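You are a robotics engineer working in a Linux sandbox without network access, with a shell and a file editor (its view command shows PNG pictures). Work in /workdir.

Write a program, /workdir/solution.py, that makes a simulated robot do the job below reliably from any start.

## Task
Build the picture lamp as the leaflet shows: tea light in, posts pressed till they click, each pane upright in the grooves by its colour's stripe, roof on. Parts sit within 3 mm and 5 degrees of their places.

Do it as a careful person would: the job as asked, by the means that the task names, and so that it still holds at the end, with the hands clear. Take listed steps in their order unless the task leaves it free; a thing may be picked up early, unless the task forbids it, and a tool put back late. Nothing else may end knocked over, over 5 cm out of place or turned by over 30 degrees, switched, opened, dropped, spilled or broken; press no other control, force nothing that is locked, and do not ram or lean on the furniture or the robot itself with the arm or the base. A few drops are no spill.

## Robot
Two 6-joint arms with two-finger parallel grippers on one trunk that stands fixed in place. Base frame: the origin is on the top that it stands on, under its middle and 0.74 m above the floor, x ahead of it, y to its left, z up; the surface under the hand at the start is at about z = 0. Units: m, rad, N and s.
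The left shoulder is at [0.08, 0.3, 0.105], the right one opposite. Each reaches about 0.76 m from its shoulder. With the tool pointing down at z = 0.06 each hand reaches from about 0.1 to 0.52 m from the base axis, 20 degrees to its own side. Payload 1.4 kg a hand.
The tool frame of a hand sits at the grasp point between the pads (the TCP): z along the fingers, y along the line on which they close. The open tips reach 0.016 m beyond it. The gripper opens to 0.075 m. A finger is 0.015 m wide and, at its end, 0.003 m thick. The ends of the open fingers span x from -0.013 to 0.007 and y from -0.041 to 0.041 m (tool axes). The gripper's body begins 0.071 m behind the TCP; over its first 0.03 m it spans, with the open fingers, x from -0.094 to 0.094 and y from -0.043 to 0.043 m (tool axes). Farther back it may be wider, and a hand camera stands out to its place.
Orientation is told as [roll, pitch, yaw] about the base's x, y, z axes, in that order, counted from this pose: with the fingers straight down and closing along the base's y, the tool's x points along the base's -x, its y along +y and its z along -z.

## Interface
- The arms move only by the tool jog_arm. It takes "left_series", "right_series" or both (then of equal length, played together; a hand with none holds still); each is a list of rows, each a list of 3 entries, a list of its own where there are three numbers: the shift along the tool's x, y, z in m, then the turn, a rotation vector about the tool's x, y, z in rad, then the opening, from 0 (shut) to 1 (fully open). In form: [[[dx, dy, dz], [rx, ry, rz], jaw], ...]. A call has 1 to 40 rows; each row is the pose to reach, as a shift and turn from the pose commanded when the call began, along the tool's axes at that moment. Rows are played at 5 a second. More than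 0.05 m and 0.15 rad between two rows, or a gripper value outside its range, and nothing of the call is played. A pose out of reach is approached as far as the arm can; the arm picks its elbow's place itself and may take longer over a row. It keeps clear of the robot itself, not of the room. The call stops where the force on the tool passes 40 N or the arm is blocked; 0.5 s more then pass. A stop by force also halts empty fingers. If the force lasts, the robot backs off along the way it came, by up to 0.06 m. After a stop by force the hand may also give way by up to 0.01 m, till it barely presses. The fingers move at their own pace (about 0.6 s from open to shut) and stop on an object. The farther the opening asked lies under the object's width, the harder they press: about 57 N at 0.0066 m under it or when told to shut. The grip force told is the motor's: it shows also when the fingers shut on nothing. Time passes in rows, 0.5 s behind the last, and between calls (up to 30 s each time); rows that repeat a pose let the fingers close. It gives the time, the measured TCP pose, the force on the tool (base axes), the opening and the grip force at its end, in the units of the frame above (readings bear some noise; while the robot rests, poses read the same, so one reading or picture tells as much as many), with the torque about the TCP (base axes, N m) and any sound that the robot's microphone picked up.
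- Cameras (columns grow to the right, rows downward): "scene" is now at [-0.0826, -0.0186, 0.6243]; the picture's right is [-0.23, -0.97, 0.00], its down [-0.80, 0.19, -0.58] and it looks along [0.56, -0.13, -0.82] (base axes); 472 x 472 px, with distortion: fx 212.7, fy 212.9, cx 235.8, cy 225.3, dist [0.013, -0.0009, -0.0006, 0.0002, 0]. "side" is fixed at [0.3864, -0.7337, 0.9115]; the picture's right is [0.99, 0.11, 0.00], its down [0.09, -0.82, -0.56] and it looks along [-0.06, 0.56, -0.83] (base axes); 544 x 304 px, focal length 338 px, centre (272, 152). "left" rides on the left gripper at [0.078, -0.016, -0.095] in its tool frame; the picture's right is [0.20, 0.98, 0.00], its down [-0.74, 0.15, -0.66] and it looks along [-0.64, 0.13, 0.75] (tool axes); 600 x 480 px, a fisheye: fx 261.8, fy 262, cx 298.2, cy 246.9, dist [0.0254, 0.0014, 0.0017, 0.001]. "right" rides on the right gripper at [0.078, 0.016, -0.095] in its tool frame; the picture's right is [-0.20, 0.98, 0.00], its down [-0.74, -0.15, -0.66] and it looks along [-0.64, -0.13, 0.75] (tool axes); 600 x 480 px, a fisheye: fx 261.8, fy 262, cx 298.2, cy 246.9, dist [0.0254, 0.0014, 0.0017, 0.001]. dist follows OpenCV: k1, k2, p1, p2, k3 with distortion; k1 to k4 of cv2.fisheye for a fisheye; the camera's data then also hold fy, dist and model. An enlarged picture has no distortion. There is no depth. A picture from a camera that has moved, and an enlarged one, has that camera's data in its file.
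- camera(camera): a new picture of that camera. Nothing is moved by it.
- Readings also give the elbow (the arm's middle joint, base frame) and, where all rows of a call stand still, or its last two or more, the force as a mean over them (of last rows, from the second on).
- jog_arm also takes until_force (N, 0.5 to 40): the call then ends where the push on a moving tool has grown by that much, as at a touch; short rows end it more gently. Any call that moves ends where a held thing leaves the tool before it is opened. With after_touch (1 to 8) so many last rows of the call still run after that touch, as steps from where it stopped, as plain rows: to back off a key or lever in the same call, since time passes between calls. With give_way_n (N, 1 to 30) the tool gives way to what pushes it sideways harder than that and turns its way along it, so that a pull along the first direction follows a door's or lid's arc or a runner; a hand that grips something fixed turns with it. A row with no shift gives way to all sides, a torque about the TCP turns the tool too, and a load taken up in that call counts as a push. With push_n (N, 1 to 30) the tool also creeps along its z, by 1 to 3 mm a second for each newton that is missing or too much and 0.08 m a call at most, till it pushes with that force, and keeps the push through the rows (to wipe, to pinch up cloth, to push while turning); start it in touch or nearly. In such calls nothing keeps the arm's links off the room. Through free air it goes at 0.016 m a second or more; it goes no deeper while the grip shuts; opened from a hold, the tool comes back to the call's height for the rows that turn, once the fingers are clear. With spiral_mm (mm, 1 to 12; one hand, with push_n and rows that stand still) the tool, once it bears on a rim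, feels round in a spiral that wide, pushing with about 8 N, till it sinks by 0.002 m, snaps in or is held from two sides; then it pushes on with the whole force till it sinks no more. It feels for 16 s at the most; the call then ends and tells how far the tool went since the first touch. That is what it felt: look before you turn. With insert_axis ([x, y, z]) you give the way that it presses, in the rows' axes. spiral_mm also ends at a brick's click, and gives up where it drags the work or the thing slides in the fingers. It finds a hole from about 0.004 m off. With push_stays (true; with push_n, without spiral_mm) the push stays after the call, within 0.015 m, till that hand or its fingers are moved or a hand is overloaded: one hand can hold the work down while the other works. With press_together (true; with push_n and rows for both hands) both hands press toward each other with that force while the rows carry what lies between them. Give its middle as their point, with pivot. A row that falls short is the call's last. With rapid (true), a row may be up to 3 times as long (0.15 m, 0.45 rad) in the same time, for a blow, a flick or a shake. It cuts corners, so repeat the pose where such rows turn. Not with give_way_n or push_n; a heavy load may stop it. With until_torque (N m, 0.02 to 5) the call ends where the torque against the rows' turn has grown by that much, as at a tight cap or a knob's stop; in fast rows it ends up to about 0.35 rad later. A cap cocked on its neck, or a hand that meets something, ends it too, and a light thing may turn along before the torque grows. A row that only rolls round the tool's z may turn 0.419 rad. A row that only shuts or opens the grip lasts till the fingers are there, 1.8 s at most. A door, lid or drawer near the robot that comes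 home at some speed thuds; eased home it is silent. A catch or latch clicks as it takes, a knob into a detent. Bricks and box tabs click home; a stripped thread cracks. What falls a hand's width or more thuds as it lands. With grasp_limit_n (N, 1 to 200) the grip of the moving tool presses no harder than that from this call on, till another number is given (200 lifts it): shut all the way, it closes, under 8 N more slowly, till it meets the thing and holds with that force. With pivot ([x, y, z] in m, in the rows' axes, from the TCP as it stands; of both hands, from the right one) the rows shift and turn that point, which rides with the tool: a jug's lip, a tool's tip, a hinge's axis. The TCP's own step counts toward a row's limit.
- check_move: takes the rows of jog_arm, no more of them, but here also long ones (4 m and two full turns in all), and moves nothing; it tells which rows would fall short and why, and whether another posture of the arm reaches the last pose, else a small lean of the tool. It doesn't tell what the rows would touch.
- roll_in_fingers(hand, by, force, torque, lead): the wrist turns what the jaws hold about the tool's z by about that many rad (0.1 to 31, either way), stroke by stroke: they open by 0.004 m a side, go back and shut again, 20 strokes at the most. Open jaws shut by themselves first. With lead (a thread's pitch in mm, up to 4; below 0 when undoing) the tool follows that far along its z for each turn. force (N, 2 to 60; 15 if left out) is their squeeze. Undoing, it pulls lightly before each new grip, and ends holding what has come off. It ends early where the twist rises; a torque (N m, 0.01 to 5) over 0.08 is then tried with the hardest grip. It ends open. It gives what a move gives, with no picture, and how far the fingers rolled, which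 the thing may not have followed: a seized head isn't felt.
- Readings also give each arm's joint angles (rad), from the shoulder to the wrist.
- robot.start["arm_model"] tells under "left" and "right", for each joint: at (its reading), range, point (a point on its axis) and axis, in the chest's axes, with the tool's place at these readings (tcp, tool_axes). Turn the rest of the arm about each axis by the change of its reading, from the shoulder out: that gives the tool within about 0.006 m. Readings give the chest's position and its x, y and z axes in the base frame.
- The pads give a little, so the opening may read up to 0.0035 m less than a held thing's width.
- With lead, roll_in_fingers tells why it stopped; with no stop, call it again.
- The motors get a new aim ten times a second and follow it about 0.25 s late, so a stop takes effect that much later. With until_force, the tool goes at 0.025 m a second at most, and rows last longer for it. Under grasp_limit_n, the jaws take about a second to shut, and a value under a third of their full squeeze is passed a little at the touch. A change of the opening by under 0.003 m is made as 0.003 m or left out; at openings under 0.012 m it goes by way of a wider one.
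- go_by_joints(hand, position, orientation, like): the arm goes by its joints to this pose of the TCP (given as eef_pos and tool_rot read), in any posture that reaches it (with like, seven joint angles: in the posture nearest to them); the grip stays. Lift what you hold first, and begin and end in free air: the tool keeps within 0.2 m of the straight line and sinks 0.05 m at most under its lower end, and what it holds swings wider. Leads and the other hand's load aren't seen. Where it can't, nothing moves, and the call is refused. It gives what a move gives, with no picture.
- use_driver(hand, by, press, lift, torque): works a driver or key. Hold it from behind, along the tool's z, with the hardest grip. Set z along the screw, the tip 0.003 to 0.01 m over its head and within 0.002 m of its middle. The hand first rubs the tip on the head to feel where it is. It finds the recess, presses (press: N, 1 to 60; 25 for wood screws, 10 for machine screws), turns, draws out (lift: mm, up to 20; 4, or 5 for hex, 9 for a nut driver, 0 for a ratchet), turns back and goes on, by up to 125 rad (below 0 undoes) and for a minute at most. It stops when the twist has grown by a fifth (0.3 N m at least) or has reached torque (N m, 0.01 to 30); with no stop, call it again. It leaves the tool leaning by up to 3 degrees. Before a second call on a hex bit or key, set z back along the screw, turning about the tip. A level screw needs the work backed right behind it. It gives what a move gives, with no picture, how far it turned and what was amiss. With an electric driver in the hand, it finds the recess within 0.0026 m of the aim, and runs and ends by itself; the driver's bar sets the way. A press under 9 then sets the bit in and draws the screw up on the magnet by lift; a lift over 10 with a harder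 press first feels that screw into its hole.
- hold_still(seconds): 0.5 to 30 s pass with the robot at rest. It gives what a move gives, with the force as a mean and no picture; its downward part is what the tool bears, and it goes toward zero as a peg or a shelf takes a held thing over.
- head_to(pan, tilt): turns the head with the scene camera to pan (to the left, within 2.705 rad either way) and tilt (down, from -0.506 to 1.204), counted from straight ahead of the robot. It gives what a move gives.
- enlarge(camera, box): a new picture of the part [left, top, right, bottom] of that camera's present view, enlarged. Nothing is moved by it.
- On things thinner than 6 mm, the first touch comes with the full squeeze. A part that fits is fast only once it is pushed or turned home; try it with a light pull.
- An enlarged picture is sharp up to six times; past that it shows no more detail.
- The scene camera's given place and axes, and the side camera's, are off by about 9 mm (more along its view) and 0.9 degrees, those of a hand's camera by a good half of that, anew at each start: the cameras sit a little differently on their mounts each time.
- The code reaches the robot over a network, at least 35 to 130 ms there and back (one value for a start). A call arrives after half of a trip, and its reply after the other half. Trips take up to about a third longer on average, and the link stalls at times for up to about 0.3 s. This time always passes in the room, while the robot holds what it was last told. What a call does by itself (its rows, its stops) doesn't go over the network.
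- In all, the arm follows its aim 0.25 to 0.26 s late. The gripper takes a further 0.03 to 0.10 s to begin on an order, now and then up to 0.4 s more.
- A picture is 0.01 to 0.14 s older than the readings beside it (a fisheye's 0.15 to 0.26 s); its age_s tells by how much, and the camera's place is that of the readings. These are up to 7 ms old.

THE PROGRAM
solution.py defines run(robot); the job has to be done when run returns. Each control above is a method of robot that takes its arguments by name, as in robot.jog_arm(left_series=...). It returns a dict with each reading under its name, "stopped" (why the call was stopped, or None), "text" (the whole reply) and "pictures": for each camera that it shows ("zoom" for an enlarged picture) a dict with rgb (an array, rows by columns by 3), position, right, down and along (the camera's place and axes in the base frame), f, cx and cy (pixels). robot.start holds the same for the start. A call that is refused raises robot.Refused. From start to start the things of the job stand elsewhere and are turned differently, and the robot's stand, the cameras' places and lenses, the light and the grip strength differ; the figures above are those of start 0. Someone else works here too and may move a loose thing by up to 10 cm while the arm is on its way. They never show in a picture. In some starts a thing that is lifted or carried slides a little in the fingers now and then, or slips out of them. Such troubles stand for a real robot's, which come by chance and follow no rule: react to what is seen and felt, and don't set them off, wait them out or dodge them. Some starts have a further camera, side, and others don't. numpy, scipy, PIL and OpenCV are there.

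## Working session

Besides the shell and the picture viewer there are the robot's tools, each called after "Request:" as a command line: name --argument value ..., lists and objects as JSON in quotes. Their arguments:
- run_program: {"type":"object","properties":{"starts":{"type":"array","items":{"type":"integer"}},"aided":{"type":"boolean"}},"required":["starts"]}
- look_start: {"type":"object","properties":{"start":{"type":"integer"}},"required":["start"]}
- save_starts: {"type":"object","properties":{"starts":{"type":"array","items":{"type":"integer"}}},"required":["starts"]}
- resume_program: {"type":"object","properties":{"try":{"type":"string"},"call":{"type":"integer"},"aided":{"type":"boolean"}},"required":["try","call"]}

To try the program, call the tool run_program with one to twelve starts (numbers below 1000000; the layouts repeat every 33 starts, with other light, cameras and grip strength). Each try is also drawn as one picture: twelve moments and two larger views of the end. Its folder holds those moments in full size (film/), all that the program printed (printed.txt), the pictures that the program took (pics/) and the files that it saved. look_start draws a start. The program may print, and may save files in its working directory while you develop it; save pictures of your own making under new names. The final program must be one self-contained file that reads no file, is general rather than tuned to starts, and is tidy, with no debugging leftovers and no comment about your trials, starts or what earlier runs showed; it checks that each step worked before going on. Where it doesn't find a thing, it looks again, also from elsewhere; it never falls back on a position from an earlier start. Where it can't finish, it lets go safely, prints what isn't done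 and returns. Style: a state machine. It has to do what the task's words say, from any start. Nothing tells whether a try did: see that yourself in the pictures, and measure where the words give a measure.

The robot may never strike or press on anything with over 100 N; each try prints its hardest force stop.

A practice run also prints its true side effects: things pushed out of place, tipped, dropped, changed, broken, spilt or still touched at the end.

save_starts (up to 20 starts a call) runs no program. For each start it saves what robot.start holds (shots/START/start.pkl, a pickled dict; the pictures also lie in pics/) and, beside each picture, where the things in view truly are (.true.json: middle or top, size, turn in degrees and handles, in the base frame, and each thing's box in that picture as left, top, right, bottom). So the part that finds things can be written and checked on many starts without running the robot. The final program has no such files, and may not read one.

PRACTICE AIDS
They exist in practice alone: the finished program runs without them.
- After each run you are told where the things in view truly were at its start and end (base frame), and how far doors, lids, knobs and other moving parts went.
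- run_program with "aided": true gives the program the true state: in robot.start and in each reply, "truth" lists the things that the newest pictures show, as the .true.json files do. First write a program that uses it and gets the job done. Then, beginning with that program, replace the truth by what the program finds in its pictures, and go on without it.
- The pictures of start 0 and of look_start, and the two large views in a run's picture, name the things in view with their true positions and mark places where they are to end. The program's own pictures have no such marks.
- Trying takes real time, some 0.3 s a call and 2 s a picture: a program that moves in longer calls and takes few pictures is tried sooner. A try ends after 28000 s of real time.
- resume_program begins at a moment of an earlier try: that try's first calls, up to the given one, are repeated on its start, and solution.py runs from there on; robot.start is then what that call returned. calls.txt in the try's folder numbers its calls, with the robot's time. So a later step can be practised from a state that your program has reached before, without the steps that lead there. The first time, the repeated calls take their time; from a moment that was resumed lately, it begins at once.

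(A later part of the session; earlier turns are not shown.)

```bash
cd /workdir && cat src/c_parts.py src/d_vision.py
```

```text
# ---------------------------------------------------------------- the parts (measures in mm)

DECK, RING_TOP, SOCKET = 19.0, 25.0, 48.0
POST_LENGTH, PEG, POST_HALF = 110.0, 10.0, 8.0
PANE_HALF, PANE_THICK, PANE_HEIGHT = 43.5, 3.0, 98.0
LIGHT_RADIUS, LIGHT_HEIGHT = 19.0, 18.4
ROOF_HEIGHT, KNOB_RADIUS, SKIRT, SKIRT_HALF = 55.2, 10.6, 13.0, 57.0
POST_SLOTS, PANE_SLOTS, SLOT_FLOOR = (-67.5, -22.5, 22.5, 67.5), (-63.0, -21.0, 21.0, 63.0), 5.0
# Sections of a finger along the tool's z: z, its span in x, its inner and outer face.
FINGER = np.array([(-48, -61.4, 7.5, 3.1, 23), (-11.3, -28.3, 7.4, 0.8, 7.6), (2.1, -16.2, 7.2, 0, 5.4),
                   (16, -3.7, 7.3, 0, 2.8)])


def base_shape(colours):
    """The base, with stripes of these colours on its sides +x, +y, -x and -y."""
    shape = Shape(3)
    shape.solid(square(70, 3), square(70, DECK), DARK)
    for R, colour in zip(QUARTERS, colours):
        shape.solid(oblong(56, 67.1, -33.1, 33.1, DECK) @ R.T, oblong(56, 67.1, -33.1, 33.1, DECK + 0.6) @ R.T,
                    colour, SMOOTH, SMOOTH)
        shape.pitch = 1.2 * MM
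        shape.mark((square(5.4, DECK) + [SOCKET * MM, SOCKET * MM, 0]) @ R.T, DARK, CREASE)
        shape.pitch = 3 * MM
    shape.mark(circle(24.1, RING_TOP), BRASS, CREASE)
    shape.mark(circle(19.8, RING_TOP), BRASS, CREASE, inside=False)
    return shape.done([(70, 70, 0, DECK)])


def post_shape():
    shape = Shape(1.2)
    neck = POST_LENGTH - 6
    shape.solid(square(3, 0), square(5, 2), BROWN, SMOOTH, SMOOTH)
    shape.solid(square(5, 2), square(5, PEG), BROWN, rims=SMOOTH)
    shape.pitch = 2 * MM
    shape.solid(square(4, PEG), square(4, POST_LENGTH), BROWN, SMOOTH, SMOOTH)
    for R in QUARTERS:
        foot, shoulder = (oblong(2.1, POST_HALF, 2.1, POST_HALF, z) @ R.T for z in (PEG, neck))
        shape.solid(foot, shoulder, BROWN)
        shape.solid(shoulder, oblong(3.4, 6.9, 3.4, 6.9, POST_LENGTH) @ R.T, BROWN)
    return shape.done()


def pane_shape(colour):
    shape = Shape(2.5)
    w, t = PANE_HALF, PANE_THICK / 2
    shape.solid(oblong(-w, w, -t, t, 0), oblong(-w, w, -t, t, PANE_HEIGHT), colour, SMOOTH, SMOOTH)
    shape.face_rows = [row for row in shape.face_rows if abs(row[0]) > 33 * MM or abs(row[2] - 47 * MM) > 39 * MM]
    for R in QUARTERS[::2]:
        window = np.array([[-32.6, -t, 8.8], [32.6, -t, 8.8], [32.6, -t, 85.2], [-32.6, -t, 85.2]]) * MM
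        shape.mark(window @ R.T, colour, inside=False)
    return shape.done()


def light_shape():
    shape = Shape(1.5)
    shape.solid(circle(LIGHT_RADIUS - 1.5, 0), circle(LIGHT_RADIUS, 1.5), LIGHT, SMOOTH, SMOOTH)
    shape.solid(circle(LIGHT_RADIUS, 1.5), circle(LIGHT_RADIUS, LIGHT_HEIGHT), LIGHT, SMOOTH)
    for (r0, z0), (r1, z1) in itertools.pairwise([(2.6, LIGHT_HEIGHT), (4.4, 24.2), (0.9, 36)]):
        shape.solid(circle(r0, z0, 12), circle(r1, z1, 12), FLAME, SMOOTH, SMOOTH)
    return shape.done([(15, 15, 0, LIGHT_HEIGHT), (4, 4, 0, 36)])


def roof_shape():
    shape = Shape(3)
    shape.solid(square(62, 0), square(66, SKIRT), BROWN, SMOOTH, SMOOTH)
    shape.solid(square(66, SKIRT), square(66, 16), BROWN, SMOOTH, SMOOTH)
    shape.solid(square(66, 16), square(10, 36.3), BROWN, rims=SMOOTH)
    shape.pitch = 1.5 * MM
    shape.solid(circle(KNOB_RADIUS, 39.6, 24), circle(KNOB_RADIUS, ROOF_HEIGHT, 24), BRASS, SMOOTH, SMOOTH)
    return shape.done([(66, 66, 0, 18), (48, 48, 0, 24), (30, 30, 0, 30), (9, 9, 0, ROOF_HEIGHT)])


def block_shape(half_x, half_y, height, slots=()):
    shape = Shape(3.5)
    shape.solid(*(oblong(-half_x, half_x, -half_y, half_y, z) for z in (0, height)), WOOD)
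    shape.pitch = 6 * MM
    for slot in slots:
        shape.mark(oblong(*slot, height), WOOD, inside=False)
    return shape.done()


def leaflet_shape():
    """The board that leans toward the wall; the room behind it counts as filled."""
    shape = Shape(8)
    shape.solid(oblong(-210, 210, -96.5, -92, 0), oblong(-210, 210, 92, 96.5, 265), LIGHT, SMOOTH, SMOOTH)
    shape.done()
    shape.blocks = [(pose([0, 0, 0.1325], rx(-0.62)), np.array([0.21, 0.006, 0.164])),
                    (pose([0, 0.34, 0.5]), np.array([1.5, 0.2, 1.0]))]
    return shape


def finger_shape(sign):
    """One finger in the tool frame, with the jaws shut; sign tells on which side of y it lies."""
    shape = Shape(2)
    loops = [oblong(x0, x1, *sorted((sign * inner, sign * outer)), z) for z, x0, x1, inner, outer in FINGER]
    for lower, upper in itertools.pairwise(loops):
        shape.solid(lower, upper, DARK, SMOOTH, SMOOTH)
    shape.edge_rows = [row for row in shape.edge_rows if abs(row[5]) > 0.3 or row[2] > 15.9 * MM]
    return shape.done()


def palm_shape():
    shape = Shape(20)
    shape.solid(oblong(-94, 8, -48, 48, -85), oblong(-94, 8, -48, 48, -58), DARK)
    return shape.done()


POST, TEA_LIGHT, ROOF, LEAFLET, PALM = post_shape(), light_shape(), roof_shape(), leaflet_shape(), palm_shape()
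PANES = {colour: pane_shape(colour) for colour in PANE_COLOURS}
POST_HOLDER = block_shape(94.8, 29.8, 29.8, [(x - 8.65, x + 8.65, -8.65, 8.65) for x in POST_SLOTS])
PANE_HOLDER = block_shape(54.9, 79.9, 23.9, [(-44.3, 44.3, y - 2, y + 2) for y in PANE_SLOTS])
FINGERS = {sign: finger_shape(sign) for sign in (-1, 1)}
# ---------------------------------------------------------------- pictures
# A "body" is a pair: a shape and its pose.

class Lens:
    """A camera's projection and its place as the readings give it."""

    def __init__(self, data):
        U, _, V = np.linalg.svd(np.array([data["right"], data["down"], data["along"]], float).T)
        self.T = pose(data["position"], U @ V)
        self.focal = np.array([data["f"], data.get("fy") or data["f"]])
        self.centre = np.array([data["cx"], data["cy"]]) - 0.5
        self.size = np.array(data["rgb"].shape[1::-1])
        self.model, self.dist = data.get("model"), data.get("dist")

    def pixels(self, points):
        """Where points, given in the camera's axes, fall in the picture."""
        k, xy = self.dist, points[..., :2]
        if self.model == "fisheye":
            radius = norm(xy) + 1e-12
            a = np.arctan2(radius, points[..., 2])
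            xy = xy * (a * (1 + k[0] * a ** 2 + k[1] * a ** 4 + k[2] * a ** 6 + k[3] * a ** 8) / radius)[..., None]
        else:
            xy = xy / np.maximum(points[..., 2:], 1e-3)
            if k is not None:
                r2 = np.minimum((xy ** 2).sum(-1, keepdims=True), 4)
                xy = xy * (1 + k[0] * r2 + k[1] * r2 ** 2)
        return xy * self.focal + self.centre

    def contains(self, uv, border=2):
        inside = ((uv >= border) & (uv <= self.size - 1 - border)).all(-1)
        return inside & (norm(uv - self.centre) < 0.48 * self.size[0]) if self.model == "fisheye" else inside


def table_colour(rgb):
    """The colour of the grey table, which fills most of a wide picture."""
    pixels = cv2.blur(rgb, (5, 5))[::4, ::4].reshape(-1, 3).astype(np.float32) + 1
    level = pixels.mean(1)
    pixels = pixels[(np.ptp(pixels, axis=1) < 0.25 * level) & (level > 0.55 * np.percentile(level, 90))]
    return np.median(pixels / pixels.mean(1, keepdims=True), 0) * np.percentile(pixels.mean(1), 60)


class Picture(Lens):
    """A picture with its colours measured against the table's."""

    def __init__(self, data, white):
        super().__init__(data)
        self.rgb = cv2.GaussianBlur(data["rgb"].astype(np.float32), (0, 0), 0.7) / white.astype(np.float32)
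        self.index = colour_index(cv2.GaussianBlur(self.rgb, (0, 0), 0.7))

    def likeness(self, points, materials):
        """How well the pixels at points (camera axes) match the materials, and which are in the picture."""
        uv = self.pixels(points)
        inside = self.contains(uv, 0)
        u, v = np.moveaxis(np.where(inside[..., None], uv + 0.5, 0).astype(np.int32), -1, 0)
        return COLOUR_TABLE[self.index[v, u], materials], inside


def moved(bodies, motion):
    return [(shape, motion @ T) for shape, T in bodies]


def hidden(points, eye, bodies, material=None):
    points = points + unit(eye - points) * 0.6 * MM
    result = np.zeros(len(points), bool)
    for shape, T in bodies:
        back = inv(T)
        result[~result] = shape.hides(apply(back, points[~result]), apply(back, eye), material)
    return result


class Edges:
    """The edge points of some bodies that can be seen from an eye."""

    def __init__(self, bodies, eye, screens=()):
        rows = []
        for number, (shape, T) in enumerate(bodies):
            e = shape.edges
            view = apply(inv(T), eye) - e[:, :3]
            first, second = (e[:, 6:9] * view).sum(1) > 0, (e[:, 9:12] * view).sum(1) > 0
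            outline = (first != second) | (first & (e[:, 16] == OUTLINE))
            keep = outline | (first & second & (e[:, 16] == CREASE))
            e, R = e[keep], T[:3, :3]
            rows.append(np.column_stack([apply(T, e[:, :3]), e[:, 3:6] @ R.T, e[:, 12:15] @ R.T, e[:, 15],
                                         outline[keep], np.full(len(e), number)]))
        rows = np.vstack(rows)
        across = unit(np.cross(rows[:, 3:6], eye - rows[:, :3]))
        across *= np.sign((across * rows[:, 6:9]).sum(1))[:, None]
        keep = ~hidden(rows[:, :3] + across * 0.1 * MM, eye, bodies)
        for side in (-1, 1):
            keep[keep] = ~hidden((rows[:, :3] + side * across * 0.8 * MM)[keep], eye, screens)
        rows, self.across = rows[keep], across[keep]
        self.points, self.along = rows[:, :3], rows[:, 3:6]
        self.material, self.outline, self.body = rows[:, 9].astype(int), rows[:, 10] > 0, rows[:, 11].astype(int)


def face_points(bodies, eye, screens=()):
    """The points on the bodies' faces that can be seen from an eye, and their materials."""
    points, materials = [], []
    for shape, T in bodies:
        f = shape.faces
        f = f[(unit(apply(inv(T), eye) - f[:, :3]) * f[:, 3:6]).sum(1) > 0.15]
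        points.append(apply(T, f[:, :3]))
        materials.append(f[:, 6].astype(int))
    points, materials = np.vstack(points), np.concatenate(materials)
    keep = ~hidden(points, eye, [*bodies, *screens])
    return points[keep], materials[keep]


class Sighting:
    """Where some edge points are found in a picture, sought within reach metres across their edges."""

    def __init__(self, picture, to_camera, edges, reach):
        uv, along, across = (picture.pixels(apply(to_camera, edges.points + step * 0.1 * MM))
                             for step in (0, edges.along, edges.across))
        self.picture, self.inside = picture, picture.contains(uv, 4)
        self.scale = np.median(norm(across - uv)[self.inside]) / (0.1 * MM) if self.inside.any() else 1.0
        self.reach = np.clip(np.ceil(reach * self.scale), 2, 32)
        along = unit(along - uv)
        self.normal = np.stack([along[:, 1], -along[:, 0]], 1)
        self.normal *= np.sign((self.normal * (across - uv)).sum(1))[:, None]
        steps = np.arange(-self.reach - 2.5, self.reach + 2.6, 0.5)
        line = (uv[:, None] + self.normal[:, None] * steps[:, None]).astype(np.float32)
        profile = sum(cv2.remap(picture.rgb, line + np.float32(along[:, None] * aside), None, cv2.INTER_LINEAR,
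                                borderMode=cv2.BORDER_REPLICATE) for aside in (-1.5, 0, 1.5)) / 3
        like = COLOUR_TABLE[colour_index(profile), edges.material[:, None]]
        contrast = norm(profile[:, 7:-3] - profile[:, 3:-7])
        strength = contrast / (0.25 + profile[:, 5:-5].mean(2))
        inner, outer, steps = like[:, :-10], like[:, 10:], steps[5:-5]
        fitting = np.where(edges.outline[:, None], (inner + 0.03) * (1.25 - outer), np.maximum(inner, outer) + 0.03)
        peak = np.zeros_like(contrast, bool)
        peak[:, 1:-1] = (contrast[:, 1:-1] >= contrast[:, :-2]) & (contrast[:, 1:-1] > contrast[:, 2:])
        score = peak * (strength > 0.04) * np.minimum(strength, 0.5) * fitting * np.exp(-0.7 * (steps / self.reach) ** 2)
        row, best = np.arange(len(uv)), np.clip(score.argmax(1), 1, len(steps) - 2)
        a, b, c = (contrast[row, best + k] for k in (-1, 0, 1))
        offset = steps[best] + np.clip(0.25 * (a - c) / np.minimum(a - 2 * b + c, -1e-9), -0.25, 0.25)
        self.uv, self.found = uv + self.normal * offset[:, None], self.inside & (score[row, best] > 0.005)
        self.blur = max(0.45, 0.1 * MM * self.scale)

    def misses(self, points):
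        """How many pixels the points, given in the camera's axes, lie off the edges that were found."""
        return ((self.picture.pixels(points) - self.uv) * self.normal).sum(1) * self.inside


COARSE, FINE = (10, 6, 4, 2.5, 1.5, 1), (4, 2.5, 1.5, 1, 0.6, 0.4)


class Fit:
    """Fits bodies that move as one to pictures taken from one place.

    spread: how far the bodies may be expected to be off, as shifts along and turns about the given axes;
    reaches: how many mm from the model each round seeks the edges.
    Results: motion (takes the bodies to where they are seen), centre and information (of a twist about
    that centre), support (the share of the outline that was found; also per body, as shares and counts).
    """

    def __init__(self, pictures, camera, bodies, spread, screens=(), reaches=FINE, axes=np.eye(3), centre=None):
        self.motion, self.information = np.eye(4), np.zeros((6, 6))
        self.support, self.count = 0.0, 0
        self.shares, self.counts = np.zeros(len(bodies)), np.zeros(len(bodies))
        if centre is None:
            centre = np.mean([apply(T, shape.box).mean(0) for shape, T in bodies], 0)
        prior = np.kron(np.eye(2), axes).T / np.asarray(spread, float)[:, None]
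        x, back = np.zeros(6), inv(camera)
        self.centre = centre
        for reach in reaches:
            start = twist(x, centre)
            edges = Edges([(shape, start @ T) for shape, T in bodies], camera[:3, 3], screens)
            if len(edges.points) < 8:
                return
            sightings = [Sighting(picture, back, edges, reach * MM) for picture in pictures]
            points = apply(inv(start), edges.points)

            def misses(x):
                seen = apply(back @ twist(x, centre), points)
                return np.concatenate([sighting.misses(seen) for sighting in sightings])

            found = np.concatenate([sighting.found for sighting in sightings])
            span, blur = np.repeat([(sighting.reach, sighting.blur) for sighting in sightings], len(points), 0).T
            J = np.stack([misses(x + step) - misses(x) for step in np.eye(6) * 1e-5], 1) / 1e-5
            for share in np.geomspace(1 / 2, 1 / 6, 5):
                miss, scale = misses(x), np.maximum(span * share, blur)
                weight = found / (1 + (miss / scale) ** 2) ** 2 / (2 * scale) ** 2
                self.information = J.T @ (J * weight[:, None])
                x = x - np.linalg.solve(self.information + prior.T @ prior,
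                                        J.T @ (weight * miss) + prior.T @ prior @ x)
        self.motion, self.centre = twist(x, centre), centre + x[:3]
        body = np.tile(edges.body, len(pictures))
        judged = np.concatenate([sighting.inside & edges.outline for sighting in sightings])
        hits = judged & found & (np.abs(misses(x)) < 2.5 * blur)
        self.counts = np.bincount(body[judged], minlength=len(bodies))
        self.shares = np.bincount(body[hits], minlength=len(bodies)) / np.maximum(self.counts, 1)
        self.count, self.support = int(judged.sum()), hits.sum() / max(judged.sum(), 1)


class Pattern:
    """What colours to expect where on and around some bodies, each material weighing about the same."""

    def __init__(self, bodies, eye, screens=(), margin=3 * MM, most=260):
        points, materials = face_points(bodies, eye, screens)
        edges = Edges(bodies, eye, screens)
        groups = []
        for material in np.unique(np.append(materials, edges.material[edges.outline])):
            on, rim = points[materials == material], edges.outline & (edges.material == material)
            within, around = (edges.points[rim] + edges.across[rim] * step for step in (-1.2 * MM, margin))
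            within, around = (at[hidden(eye + (at - eye) * 3, eye, bodies, material) == covered]
                              for at, covered in ((within, True), (around, False)))
            groups.append((np.vstack([on, within[~hidden(within + unit(eye - within) * 5 * MM, eye, bodies)]]),
                           material, 1))
            if material != LIGHT:
                groups.append((around, material, -1))
        groups = [group for group in groups if len(group[0])]
        shares = np.array([len(group[0]) for group in groups]) ** 0.5
        rows = [np.zeros((0, 5))]
        for (points, material, sign), share in zip(groups, shares / max(shares.sum(), 1)):
            points = points[np.unique(np.linspace(0, len(points) - 1, int(most * share) + 1).astype(int))]
            rows.append(np.column_stack([points, np.full((len(points), 2), [material, sign * share / len(points)])]))
        rows = np.vstack(rows)
        self.points, self.material, self.weight = rows[:, :3], rows[:, 3].astype(int), rows[:, 4]

    def scores(self, picture, camera, motions):
        """From 0 to 1, how well the picture shows the pattern after each of the motions."""
        motions = (inv(camera) @ motions).astype(np.float32)
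        points = self.points.astype(np.float32) @ motions[:, :3, :3].transpose(0, 2, 1) + motions[:, None, :3, 3]
        like, inside = picture.likeness(points, self.material)
        return np.where(inside, np.where(self.weight > 0, like, 1 - like), 0.4) @ np.abs(self.weight)


def grid(radius, step, axes=np.eye(3), levels=(0,)):
    """Shifts that fill a disc, or a stack of discs, as motions."""
    ticks = np.arange(-round(radius / step), round(radius / step) + 1) * step
    shifts = np.array(list(itertools.product(ticks, ticks, levels)))
    shifts = shifts[norm(shifts[:, :2]) <= radius + step / 2]
    motions = np.tile(np.eye(4), (len(shifts), 1, 1))
    motions[:, :3, 3] = shifts @ axes.T
    return motions


def sweep(picture, camera, bodies, centre, radius, step, turns=(0,), screens=(), levels=(0,)):
    """Slides and turns bodies over the table; gives the motion that fits the picture best, and its score."""
    slides, best = grid(radius, step, levels=levels), (np.eye(4), -1)
    for turn in turns:
        swivel = twist(np.array([0, 0, 0, 0, 0, turn]), centre)
        pattern = Pattern([(shape, swivel @ T) for shape, T in bodies], camera[:3, 3], screens, max(step, 2.5 * MM))
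        scores = pattern.scores(picture, camera, slides) - 0.01 * (norm(slides[:, :3, 3]) / radius) ** 2
        if scores.max() > best[1]:
            best = slides[scores.argmax()] @ swivel, scores.max()
    return best


def enlarged(robot, camera, lens, points):
    """An enlarged picture that holds the points, given in the camera's axes, as far as they are in view."""
    uv = np.clip(lens.pixels(points), 0, lens.size - 1)
    side = np.clip(np.ptp(uv, axis=0).max(), 60, lens.size.min() - 2)
    low = np.clip((uv.min(0) + uv.max(0) - side) / 2, 0, lens.size - 1 - side)
    return robot.enlarge(camera=camera, box=[int(v) for v in (*low, *(low + side))])["pictures"]["zoom"]
```

```bash
cd /workdir && cat src/a_geometry.py src/b_shapes.py src/f_room.py
```

```text
"""Builds the picture lamp: tea light, four posts, four panes, roof.

The head camera finds the parts. Each hand camera then measures them by fitting edge models, which
also tells how far the hand truly is from its readings. A planner picks the arm and the grasp, the
part in the fingers is lined up by sight, and the last millimetre is found by feel.
"""
import collections
import dataclasses
import functools
import itertools

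import cv2
import numpy as np
from scipy.spatial.transform import Rotation

MM = 0.001
UP = np.array([0.0, 0.0, 1.0])
SIDES = ("left", "right")


# ---------------------------------------------------------------- poses

def rot(vector):
    return Rotation.from_rotvec(vector).as_matrix()


def rotvec(R):
    return Rotation.from_matrix(R).as_rotvec()


def rx(a):
    c, s = np.cos(a), np.sin(a)
    return np.array([[1, 0, 0], [0, c, -s], [0, s, c]])


def ry(a):
    c, s = np.cos(a), np.sin(a)
    return np.array([[c, 0, s], [0, 1, 0], [-s, 0, c]])


def rz(a):
    c, s = np.cos(a), np.sin(a)
    return np.array([[c, -s, 0], [s, c, 0], [0, 0, 1]])


def pose(position=(0, 0, 0), R=None):
    T = np.eye(4)
    T[:3, 3] = position
    if R is not None:
        T[:3, :3] = R
    return T


def inv(T):
    return pose(-T[:3, :3].T @ T[:3, 3], T[:3, :3].T)


def apply(T, points):
    return np.asarray(points, float) @ T[:3, :3].T + T[:3, 3]


def shifted(T, shift):
    return pose(T[:3, 3] + shift, T[:3, :3])


def twist(x, centre):
    """The motion that turns by x[3:] about centre and then shifts by x[:3]."""
    R = rot(x[3:])
    return pose(centre - R @ centre + x[:3], R)


def gap(A, B):
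    """Shift and rotation vector, in the outer axes, that take pose A to pose B."""
    return np.append(B[:3, 3] - A[:3, 3], rotvec(B[:3, :3] @ A[:3, :3].T))


def heading(T):
    return np.arctan2(T[1, 0] - T[0, 1], T[0, 0] + T[1, 1])


def levelled(T):
    """The pose of a thing that stands on the table, nearest to T."""
    return pose([T[0, 3], T[1, 3], 0.0], rz(heading(T)))


def lean_of(T):
    return np.arccos(np.clip(T[2, 2], -1, 1))


def norm(v):
    return np.linalg.norm(v, axis=-1)


def unit(v):
    return v / (norm(v)[..., None] + 1e-12)


def corners(low, high):
    return np.array(list(itertools.product(*zip(low, high))), float)


# ---------------------------------------------------------------- kinematics
# Joints, the same for both arms: yaw, shoulder, elbow, wrist pitch, wrist lean, roll.

DOWN = np.diag([-1.0, 1.0, -1.0])
SHOULDER = {"left": np.array([0.06, 0.3, 0.105]), "right": np.array([0.06, -0.3, 0.105])}
SHOULDER_AHEAD, UPPER_ARM, FOREARM, FOREARM_BEND, WRIST = 0.02, 0.264, 0.25224, 0.2402, 0.0739
WRIST_TO_TCP = np.array([0.044, 0.0, 0.1663])
JOINT_LOW = np.array([-1.9, -1.0, 0.5, -1.536, -1.536, -2.059])
JOINT_HIGH = np.array([1.9, 2.0, 3.0, 1.536, 1.536, 2.059])


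def slack(q):
    """How far the joint nearest to its end is from it."""
    return np.minimum(q - JOINT_LOW, JOINT_HIGH - q).min()


class Chain:
    """An arm's links, moved by the joint angles as they are read.

    offsets: how far the joints truly are from their readings; in the posture home they only turn the tool.
    """

    def __init__(self, side, offsets=np.zeros(6), home=None):
        self.side, self.offsets, self.foot = side, offsets, SHOULDER[side]
        if home is not None:
            self.foot = self.foot + (self.forward(home - offsets) - self.forward(home))[:3, 3]

    def links(self, q):
        """Shoulder, elbow, the pose of the wrist's link and the pose of the tool."""
        q = q + self.offsets
        Z = rz(q[0])
        shoulder = self.foot + Z[:, 0] * SHOULDER_AHEAD
        elbow = shoulder + (Z @ ry(q[1]))[:, 2] * UPPER_ARM
        wrist = pose(elbow + (Z @ ry(q[1] + q[2] - FOREARM_BEND))[:, 2] * FOREARM, Z @ ry(q[1] + q[2] + q[3]))
        R = wrist[:3, :3] @ rx(q[4]) @ rz(q[5])
        return shoulder, elbow, wrist, pose(wrist[:3, 3] + wrist[:3, 2] * WRIST + R @ WRIST_TO_TCP, R)

    def forward(self, q):
        return self.links(q)[3]

    def joints(self, T):
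        """The joint angles for a tool pose; beyond reach, those of the stretched arm."""
        hub = T[:3, 3] - T[:3, :3] @ WRIST_TO_TCP - self.foot
        yaw = np.arctan2(hub[1], hub[0])
        M = rz(-yaw) @ T[:3, :3]
        pitch = (np.arctan2(M[0, 2], M[2, 2]) + np.pi / 2) % (2 * np.pi) - np.pi / 2
        x = np.hypot(hub[0], hub[1]) - SHOULDER_AHEAD - WRIST * np.sin(pitch)
        z = hub[2] - WRIST * np.cos(pitch)
        cosine = np.clip((x * x + z * z - UPPER_ARM ** 2 - FOREARM ** 2) / (2 * UPPER_ARM * FOREARM), -1, 1)
        bend = np.arccos(cosine)
        lift = np.arctan2(x, z) - np.arctan2(FOREARM * np.sin(bend), UPPER_ARM + FOREARM * cosine)
        elbow = bend + FOREARM_BEND
        return np.array([yaw, lift, elbow, pitch - lift - elbow,
                         np.arcsin(np.clip(-M[1, 2], -1, 1)), np.arctan2(M[1, 0], M[1, 1])]) - self.offsets

    def eased(self, T, margin=0.08):
        """The pose T, drawn in as far as the reach calls for and leant outward as far as the wrist's pitch does."""
        for _ in range(90):
            q = self.joints(T)
            if q[2] < JOINT_LOW[2] + margin:
                T = shifted(T, rz(q[0])[:, 0] * -0.003)
            elif q[3] > JOINT_HIGH[3] - margin:
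                T = pose(T[:3, 3], rot(rz(q[0])[:, 1] * -0.02) @ T[:3, :3])
            else:
                break
        return T


NOMINAL = {side: Chain(side) for side in SIDES}
# ---------------------------------------------------------------- colours

LIGHT, DARK, RED, GREEN, BLUE, YELLOW, WOOD, BROWN, BRASS, FLAME = range(10)
PANE_COLOURS = {RED: "red", GREEN: "green", BLUE: "blue", YELLOW: "yellow"}
# Per material: the range of its brightness (the table's is 1), its tint as (R-G, G-B) / (R+G+B),
# the range of that tint's strength, and how far a tint may stray.
MATERIALS = {
    LIGHT: ((0.55, 1.6), (0.0, 0.0), (0, 1), 0.022),
    DARK: ((0.0, 0.42), (0.0, -0.005), (0, 1), 0.03),
    RED: ((0.12, 0.7), (0.40, 0.0), (0.55, 1.3), 0.04),
    GREEN: ((0.12, 0.65), (-0.2, 0.17), (0.45, 1.4), 0.04),
    BLUE: ((0.15, 0.75), (-0.1, -0.23), (0.5, 1.4), 0.04),
    YELLOW: ((0.3, 1.0), (0.07, 0.29), (0.65, 1.25), 0.028),
    WOOD: ((0.42, 1.0), (0.06, 0.09), (0.75, 1.4), 0.018),
    BROWN: ((0.06, 0.5), (0.125, 0.07), (0.5, 1.4), 0.025),
    BRASS: ((0.08, 0.6), (0.11, 0.27), (0.65, 1.3), 0.035),
    FLAME: ((0.55, 1.2), (0.12, 0.18), (0.7, 1.35), 0.022),
}
LEVELS, BRIGHTEST = 64, 1.6


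def colour_table():
    """For each colour, how likely each material is to show it."""
    steps = ((np.arange(LEVELS, dtype=np.float32) + 0.5) / LEVELS) ** 2 * BRIGHTEST
    r, g, b = (c.ravel() for c in np.meshgrid(steps, steps, steps, indexing="ij"))
    level = (r + g + b) / 3
    tint = np.stack([r - g, g - b], 1) / (3 * level + 0.06)[:, None]
    table = np.zeros((len(level), len(MATERIALS)), np.float32)
    for material, (levels, middle, strengths, spread) in MATERIALS.items():
        middle = np.array(middle)
        strength = np.clip(tint @ middle / (middle @ middle + 1e-9), *strengths)
        stray = norm(tint - strength[:, None] * middle) / (spread + 0.002 / (level + 0.03))
        shade = (level - np.clip(level, *levels)) / 0.05
        table[:, material] = np.exp(-0.5 * (stray ** 2 + shade ** 2))
    return table / (0.05 + np.maximum(table.sum(1, keepdims=True), table.max(1, keepdims=True)))


COLOUR_TABLE = colour_table()


def colour_index(rgb):
    steps = np.minimum(np.sqrt(np.maximum(rgb, 0) / BRIGHTEST) * LEVELS, LEVELS - 1).astype(np.int32)
    return (steps[..., 0] * LEVELS + steps[..., 1]) * LEVELS + steps[..., 2]


# ---------------------------------------------------------------- shapes

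def oblong(x0, x1, y0, y1, z):
    return np.array([[x0, y0, z], [x1, y0, z], [x1, y1, z], [x0, y1, z]]) * MM


def square(half, z):
    return oblong(-half, half, -half, half, z)


def circle(radius, z, count=36):
    a = np.arange(count) * 2 * np.pi / count
    return np.stack([radius * np.cos(a), radius * np.sin(a), np.full(count, z)], 1) * MM


QUARTERS = [rz(k * np.pi / 2) for k in range(4)]
SMOOTH, CREASE, OUTLINE = range(3)


class Shape:
    """A rigid part made of convex solids, with points sampled along its edges and over its faces."""

    def __init__(self, pitch):
        self.pitch = pitch * MM
        self.solids, self.edge_rows, self.face_rows, self.vertices = [], [], [], []

    def edge(self, a, b, n1, n2, outward, material, kind):
        count = max(1, round(norm(b - a) / self.pitch))
        for t in (np.arange(count) + 0.5) / count:
            self.edge_rows.append([*(a + (b - a) * t), *unit(b - a), *n1, *n2, *unit(outward), material, kind])

    def face(self, loop, normal, material):
        """Spreads points over a convex polygon, as many as its area calls for."""
        middle, rng = loop.mean(0), np.random.default_rng(len(self.face_rows))
        for a, b in zip(loop, np.roll(loop, -1, 0)):
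            area = norm(np.cross(a - middle, b - middle)) / 2
            for _ in range(int(area / (2.5 * self.pitch) ** 2 + rng.random())):
                weights = rng.dirichlet([1.3, 1, 1])
                self.face_rows.append([*(weights @ [middle, a, b]), *normal, material])

    def solid(self, lower, upper, material, sides=CREASE, rims=CREASE, top=True):
        """A convex solid between two loops that run anticlockwise about the way from lower to upper."""
        count = len(lower)
        walls = [np.array([lower[i], lower[(i + 1) % count], upper[(i + 1) % count], upper[i]])
                 for i in range(count)]
        loops = walls + [lower[::-1], upper]
        normals = [unit(np.cross(loop, np.roll(loop, -1, 0)).sum(0)) for loop in loops]
        self.solids.append((np.array([[*n, -n @ loop.mean(0)] for n, loop in zip(normals, loops)]), material))
        self.vertices += [*lower, *upper]
        for loop, normal in list(zip(loops, normals))[:None if top else -1]:
            self.face(loop, normal, material)
        for wall, n, before in zip(walls, normals, np.roll(normals[:count], 1, 0)):
            self.edge(wall[0], wall[3], n, before, n + before, material, sides)
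            self.edge(wall[0], wall[1], n, normals[-2], n + normals[-2], material, rims)
            self.edge(wall[3], wall[2], n, normals[-1], n + normals[-1], material, rims)

    def mark(self, loop, material, kind=OUTLINE, inside=True):
        """A flat loop, seen from the side on which it runs anticlockwise, with the material inside or outside."""
        normal = unit(np.cross(loop, np.roll(loop, -1, 0)).sum(0))
        for a, b in zip(loop, np.roll(loop, -1, 0)):
            self.edge(a, b, normal, normal, np.cross(b - a, normal) * (1 if inside else -1), material, kind)

    def done(self, blocks=None):
        """Drops the points that are buried in the part itself, and packs the rest into arrays.

        blocks: the boxes that fill the part's room, each as half length, half width, foot and top.
        """
        edges, faces = np.array(self.edge_rows), np.array(self.face_rows)
        for planes, material in self.solids:
            def buried(points):
                return (points @ planes[:, :3].T + planes[:, 3]).max(1) < 0.05 * MM
            edges = edges[~(buried(edges[:, :3] + edges[:, 12:15] * 0.15 * MM) & (edges[:, 15] == material)
                            & (norm(edges[:, 6:9] - edges[:, 9:12]) > 0))]
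            faces = faces[~buried(faces[:, :3] + faces[:, 3:6] * 0.15 * MM)]
        self.edges, self.faces = edges, faces
        self.planes = np.vstack([planes for planes, _ in self.solids])
        self.materials = np.array([material for _, material in self.solids])
        self.first_plane = np.cumsum([0] + [len(planes) for planes, _ in self.solids[:-1]])
        self.low, self.high = np.min(self.vertices, 0), np.max(self.vertices, 0)
        self.box = corners(self.low, self.high)
        spans = [np.array([[-x, -y, foot], [x, y, top]]) * MM for x, y, foot, top in blocks or ()]
        self.blocks = [(pose((low + high) / 2), (high - low) / 2) for low, high in spans or [(self.low, self.high)]]
        return self

    def hides(self, points, eye, material=None):
        """Which points this part, or its solids of one material, hides from the eye; all in the part's frame."""
        reach = norm(self.high - self.low) / 2
        middle, rays = (self.low + self.high) / 2, eye - points
        along = np.clip(((middle - points) * rays).sum(1) / (rays ** 2).sum(1), 0, 1)
        near = norm(points + rays * along[:, None] - middle) < reach
        hidden = np.zeros(len(points), bool)
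        if near.any():
            start = points[near] @ self.planes[:, :3].T + self.planes[:, 3]
            rate = rays[near] @ self.planes[:, :3].T + 1e-12
            cross = -start / rate
            enter = np.maximum.reduceat(np.where(rate < 0, cross, 0), self.first_plane, 1)
            leave = np.minimum.reduceat(np.where(rate > 0, cross, 1), self.first_plane, 1)
            counted = (self.materials == material) | (material is None)
            hidden[near] = ((np.maximum(enter, 0) < np.minimum(leave, 1)) & counted).any(1)
        return hidden
# ---------------------------------------------------------------- keeping clear
# The moving arm is a set of balls, rows of x, y, z and radius. All else is a set of rounded boxes.

TRUNK = [(pose([0, 0, 0.05]), np.array([0.02, 0.02, 0.03]), 0.035),
         (pose([-0.1, 0, 0.33], ry(-0.3)), np.array([0.0, 0.0, 0.33]), 0.05),
         *((pose(SHOULDER[side] * [1, 1, 0.5]), np.array([0.01, 0.01, 0.05]), 0.045) for side in SIDES)]


@functools.cache
def hand_balls(side, opening):
    """The hand in the tool frame, with the jaws so many mm open."""
    rows = []
    for z in (15, 9, 2, -6, -16, -28, -42):
        x0, x1, inner, outer = (np.interp(z, FINGER[:, 0], column) for column in FINGER.T[1:])
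        radius = (outer - inner) / 2
        for x in np.linspace(x0 + radius, x1 - radius, max(2, int((x1 - x0) / (radius + 5)))):
            rows += [(x, sign * (opening / 2 + inner + radius), z, radius) for sign in (-1, 1)]
    rows += [(x, y, -76, 18) for x in (-76, -54, -32, -10) for y in (-32, 0, 32)]
    rows += [(-44, 0, z, 36) for z in (-100, -130)]
    aside = -18 if side == "left" else 18
    return np.array(rows + [(88, aside, -107, 21), (55, aside / 2, -115, 12), (25, 0, -120, 14)]) * MM


def load_balls(shape, T):
    """Points along the edges of a part's boxes."""
    rows = [apply(T @ middle, corners(-half, half) * shrink) for middle, half in shape.blocks
            for shrink in (1, [0, 1, 1], [1, 0, 1], [1, 1, 0])]
    points = np.unique(np.vstack(rows).round(5), axis=0)
    return np.column_stack([points, np.zeros(len(points))])


def arm_balls(side, tool, hand):
    """The hand's balls at a tool pose, then three along the upper arm, then forearm and wrist."""
    shoulder, elbow, wrist, _ = NOMINAL[side].links(NOMINAL[side].joints(tool))
    upper = shoulder + np.outer([0.55, 0.8, 1], elbow - shoulder)
    fore = elbow + np.outer([0.25, 0.5, 0.75, 1], wrist[:3, 3] - elbow)
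    points = np.vstack([apply(tool, hand[:, :3]), upper, fore, apply(wrist, [[0, 0, WRIST], [-0.045, 0, WRIST]])])
    return np.column_stack([points, np.append(hand[:, 3], [0.04, 0.04, 0.055, 0.04, 0.04, 0.04, 0.045, 0.04, 0.04])])


class Room:
    """The table, the robot's trunk, some bodies and some balls."""

    def __init__(self, bodies, balls=()):
        boxes = [(T @ middle, half, 0.0) for shape, T in bodies for middle, half in shape.blocks]
        boxes += TRUNK + [(pose(ball[:3]), np.zeros(3), ball[3]) for ball in balls]
        self.middle, self.axes = (np.array([T[:3, part] for T, _, _ in boxes]) for part in (3, slice(3)))
        self.half, self.radius = (np.array([box[k] for box in boxes]) for k in (1, 2))

    def clearance(self, balls):
        beyond = np.abs((balls[None, :, :3] - self.middle[:, None]) @ self.axes) - self.half[:, None]
        distance = norm(np.maximum(beyond, 0)) + np.minimum(beyond.max(2), 0) - self.radius[:, None]
        return (np.minimum(distance.min(0), balls[:, 2]) - balls[:, 3]).min()

    def spare(self, side, tool, hand):
        """The room to spare round an arm, also between its hand and its own upper arm."""
        balls = arm_balls(side, tool, hand)
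        middle, elbow = balls[[len(hand), len(hand) + 2], :3]
        axis = unit(elbow - middle)
        points = balls[:len(hand), :3] - (elbow - axis * UPPER_ARM)
        along = np.clip(points @ axis, 0, UPPER_ARM)
        apart = norm(points - np.outer(along, axis)) - hand[:, 3] - np.interp(along, [0.01, 0.05], [0.048, 0.038])
        return min(apart.min(), self.clearance(balls))


def find_way(chain, start, goal, room, hand, margin=0.035):
    """Joint angles that lead from start to goal with room to spare, or None.

    Close to either end, no more room is asked for than there is at that end.
    """
    def spare(q):
        return room.spare(chain.side, chain.forward(q), hand)

    def free(q):
        return spare(q) > min(margin, *(there + 0.04 * norm(q - end) for end, there in ends))

    def joined(a, b):
        return all(free(a + (b - a) * t) for t in np.linspace(0, 1, int(norm(b - a) / 0.04) + 2)[:0:-1])

    def climb(tree, index):
        return [] if index is None else climb(tree, tree[index][1]) + [tree[index][0]]

    ends = [(q, spare(q) - 0.002) for q in (start, goal)]
    if joined(start, goal):
        return [start, goal]
    rng, trees, way = np.random.default_rng(0), [[(start, None)], [(goal, None)]], None
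    for attempt in range(1500):
        grown, other = trees[attempt % 2], trees[1 - attempt % 2]
        aim = start + (goal - start) * rng.random() + rng.normal(size=6) * (0.25 + attempt / 500)
        aim = np.clip(aim, JOINT_LOW + 0.1, JOINT_HIGH - 0.1)
        parent = int(np.argmin([norm(q - aim) for q, _ in grown]))
        q = grown[parent][0] + unit(aim - grown[parent][0]) * min(0.4, norm(aim - grown[parent][0]))
        if joined(grown[parent][0], q):
            grown.append((q, parent))
            meet = int(np.argmin([norm(node - q) for node, _ in other]))
            if joined(q, other[meet][0]):
                way = (climb(grown, len(grown) - 1) + climb(other, meet)[::-1])[::-1 if attempt % 2 else 1]
                break
    if way is None:
        return None
    for _ in range(12):
        way = way[:1] + [q for a, b in itertools.pairwise(way) for q in ([(a + b) / 2, b] if norm(b - a) > 0.5 else [b])]
        first, last = sorted(rng.choice(len(way), 2, replace=False))
        if joined(way[first], way[last]):
            way = way[:first + 1] + way[last:]
    return way
```

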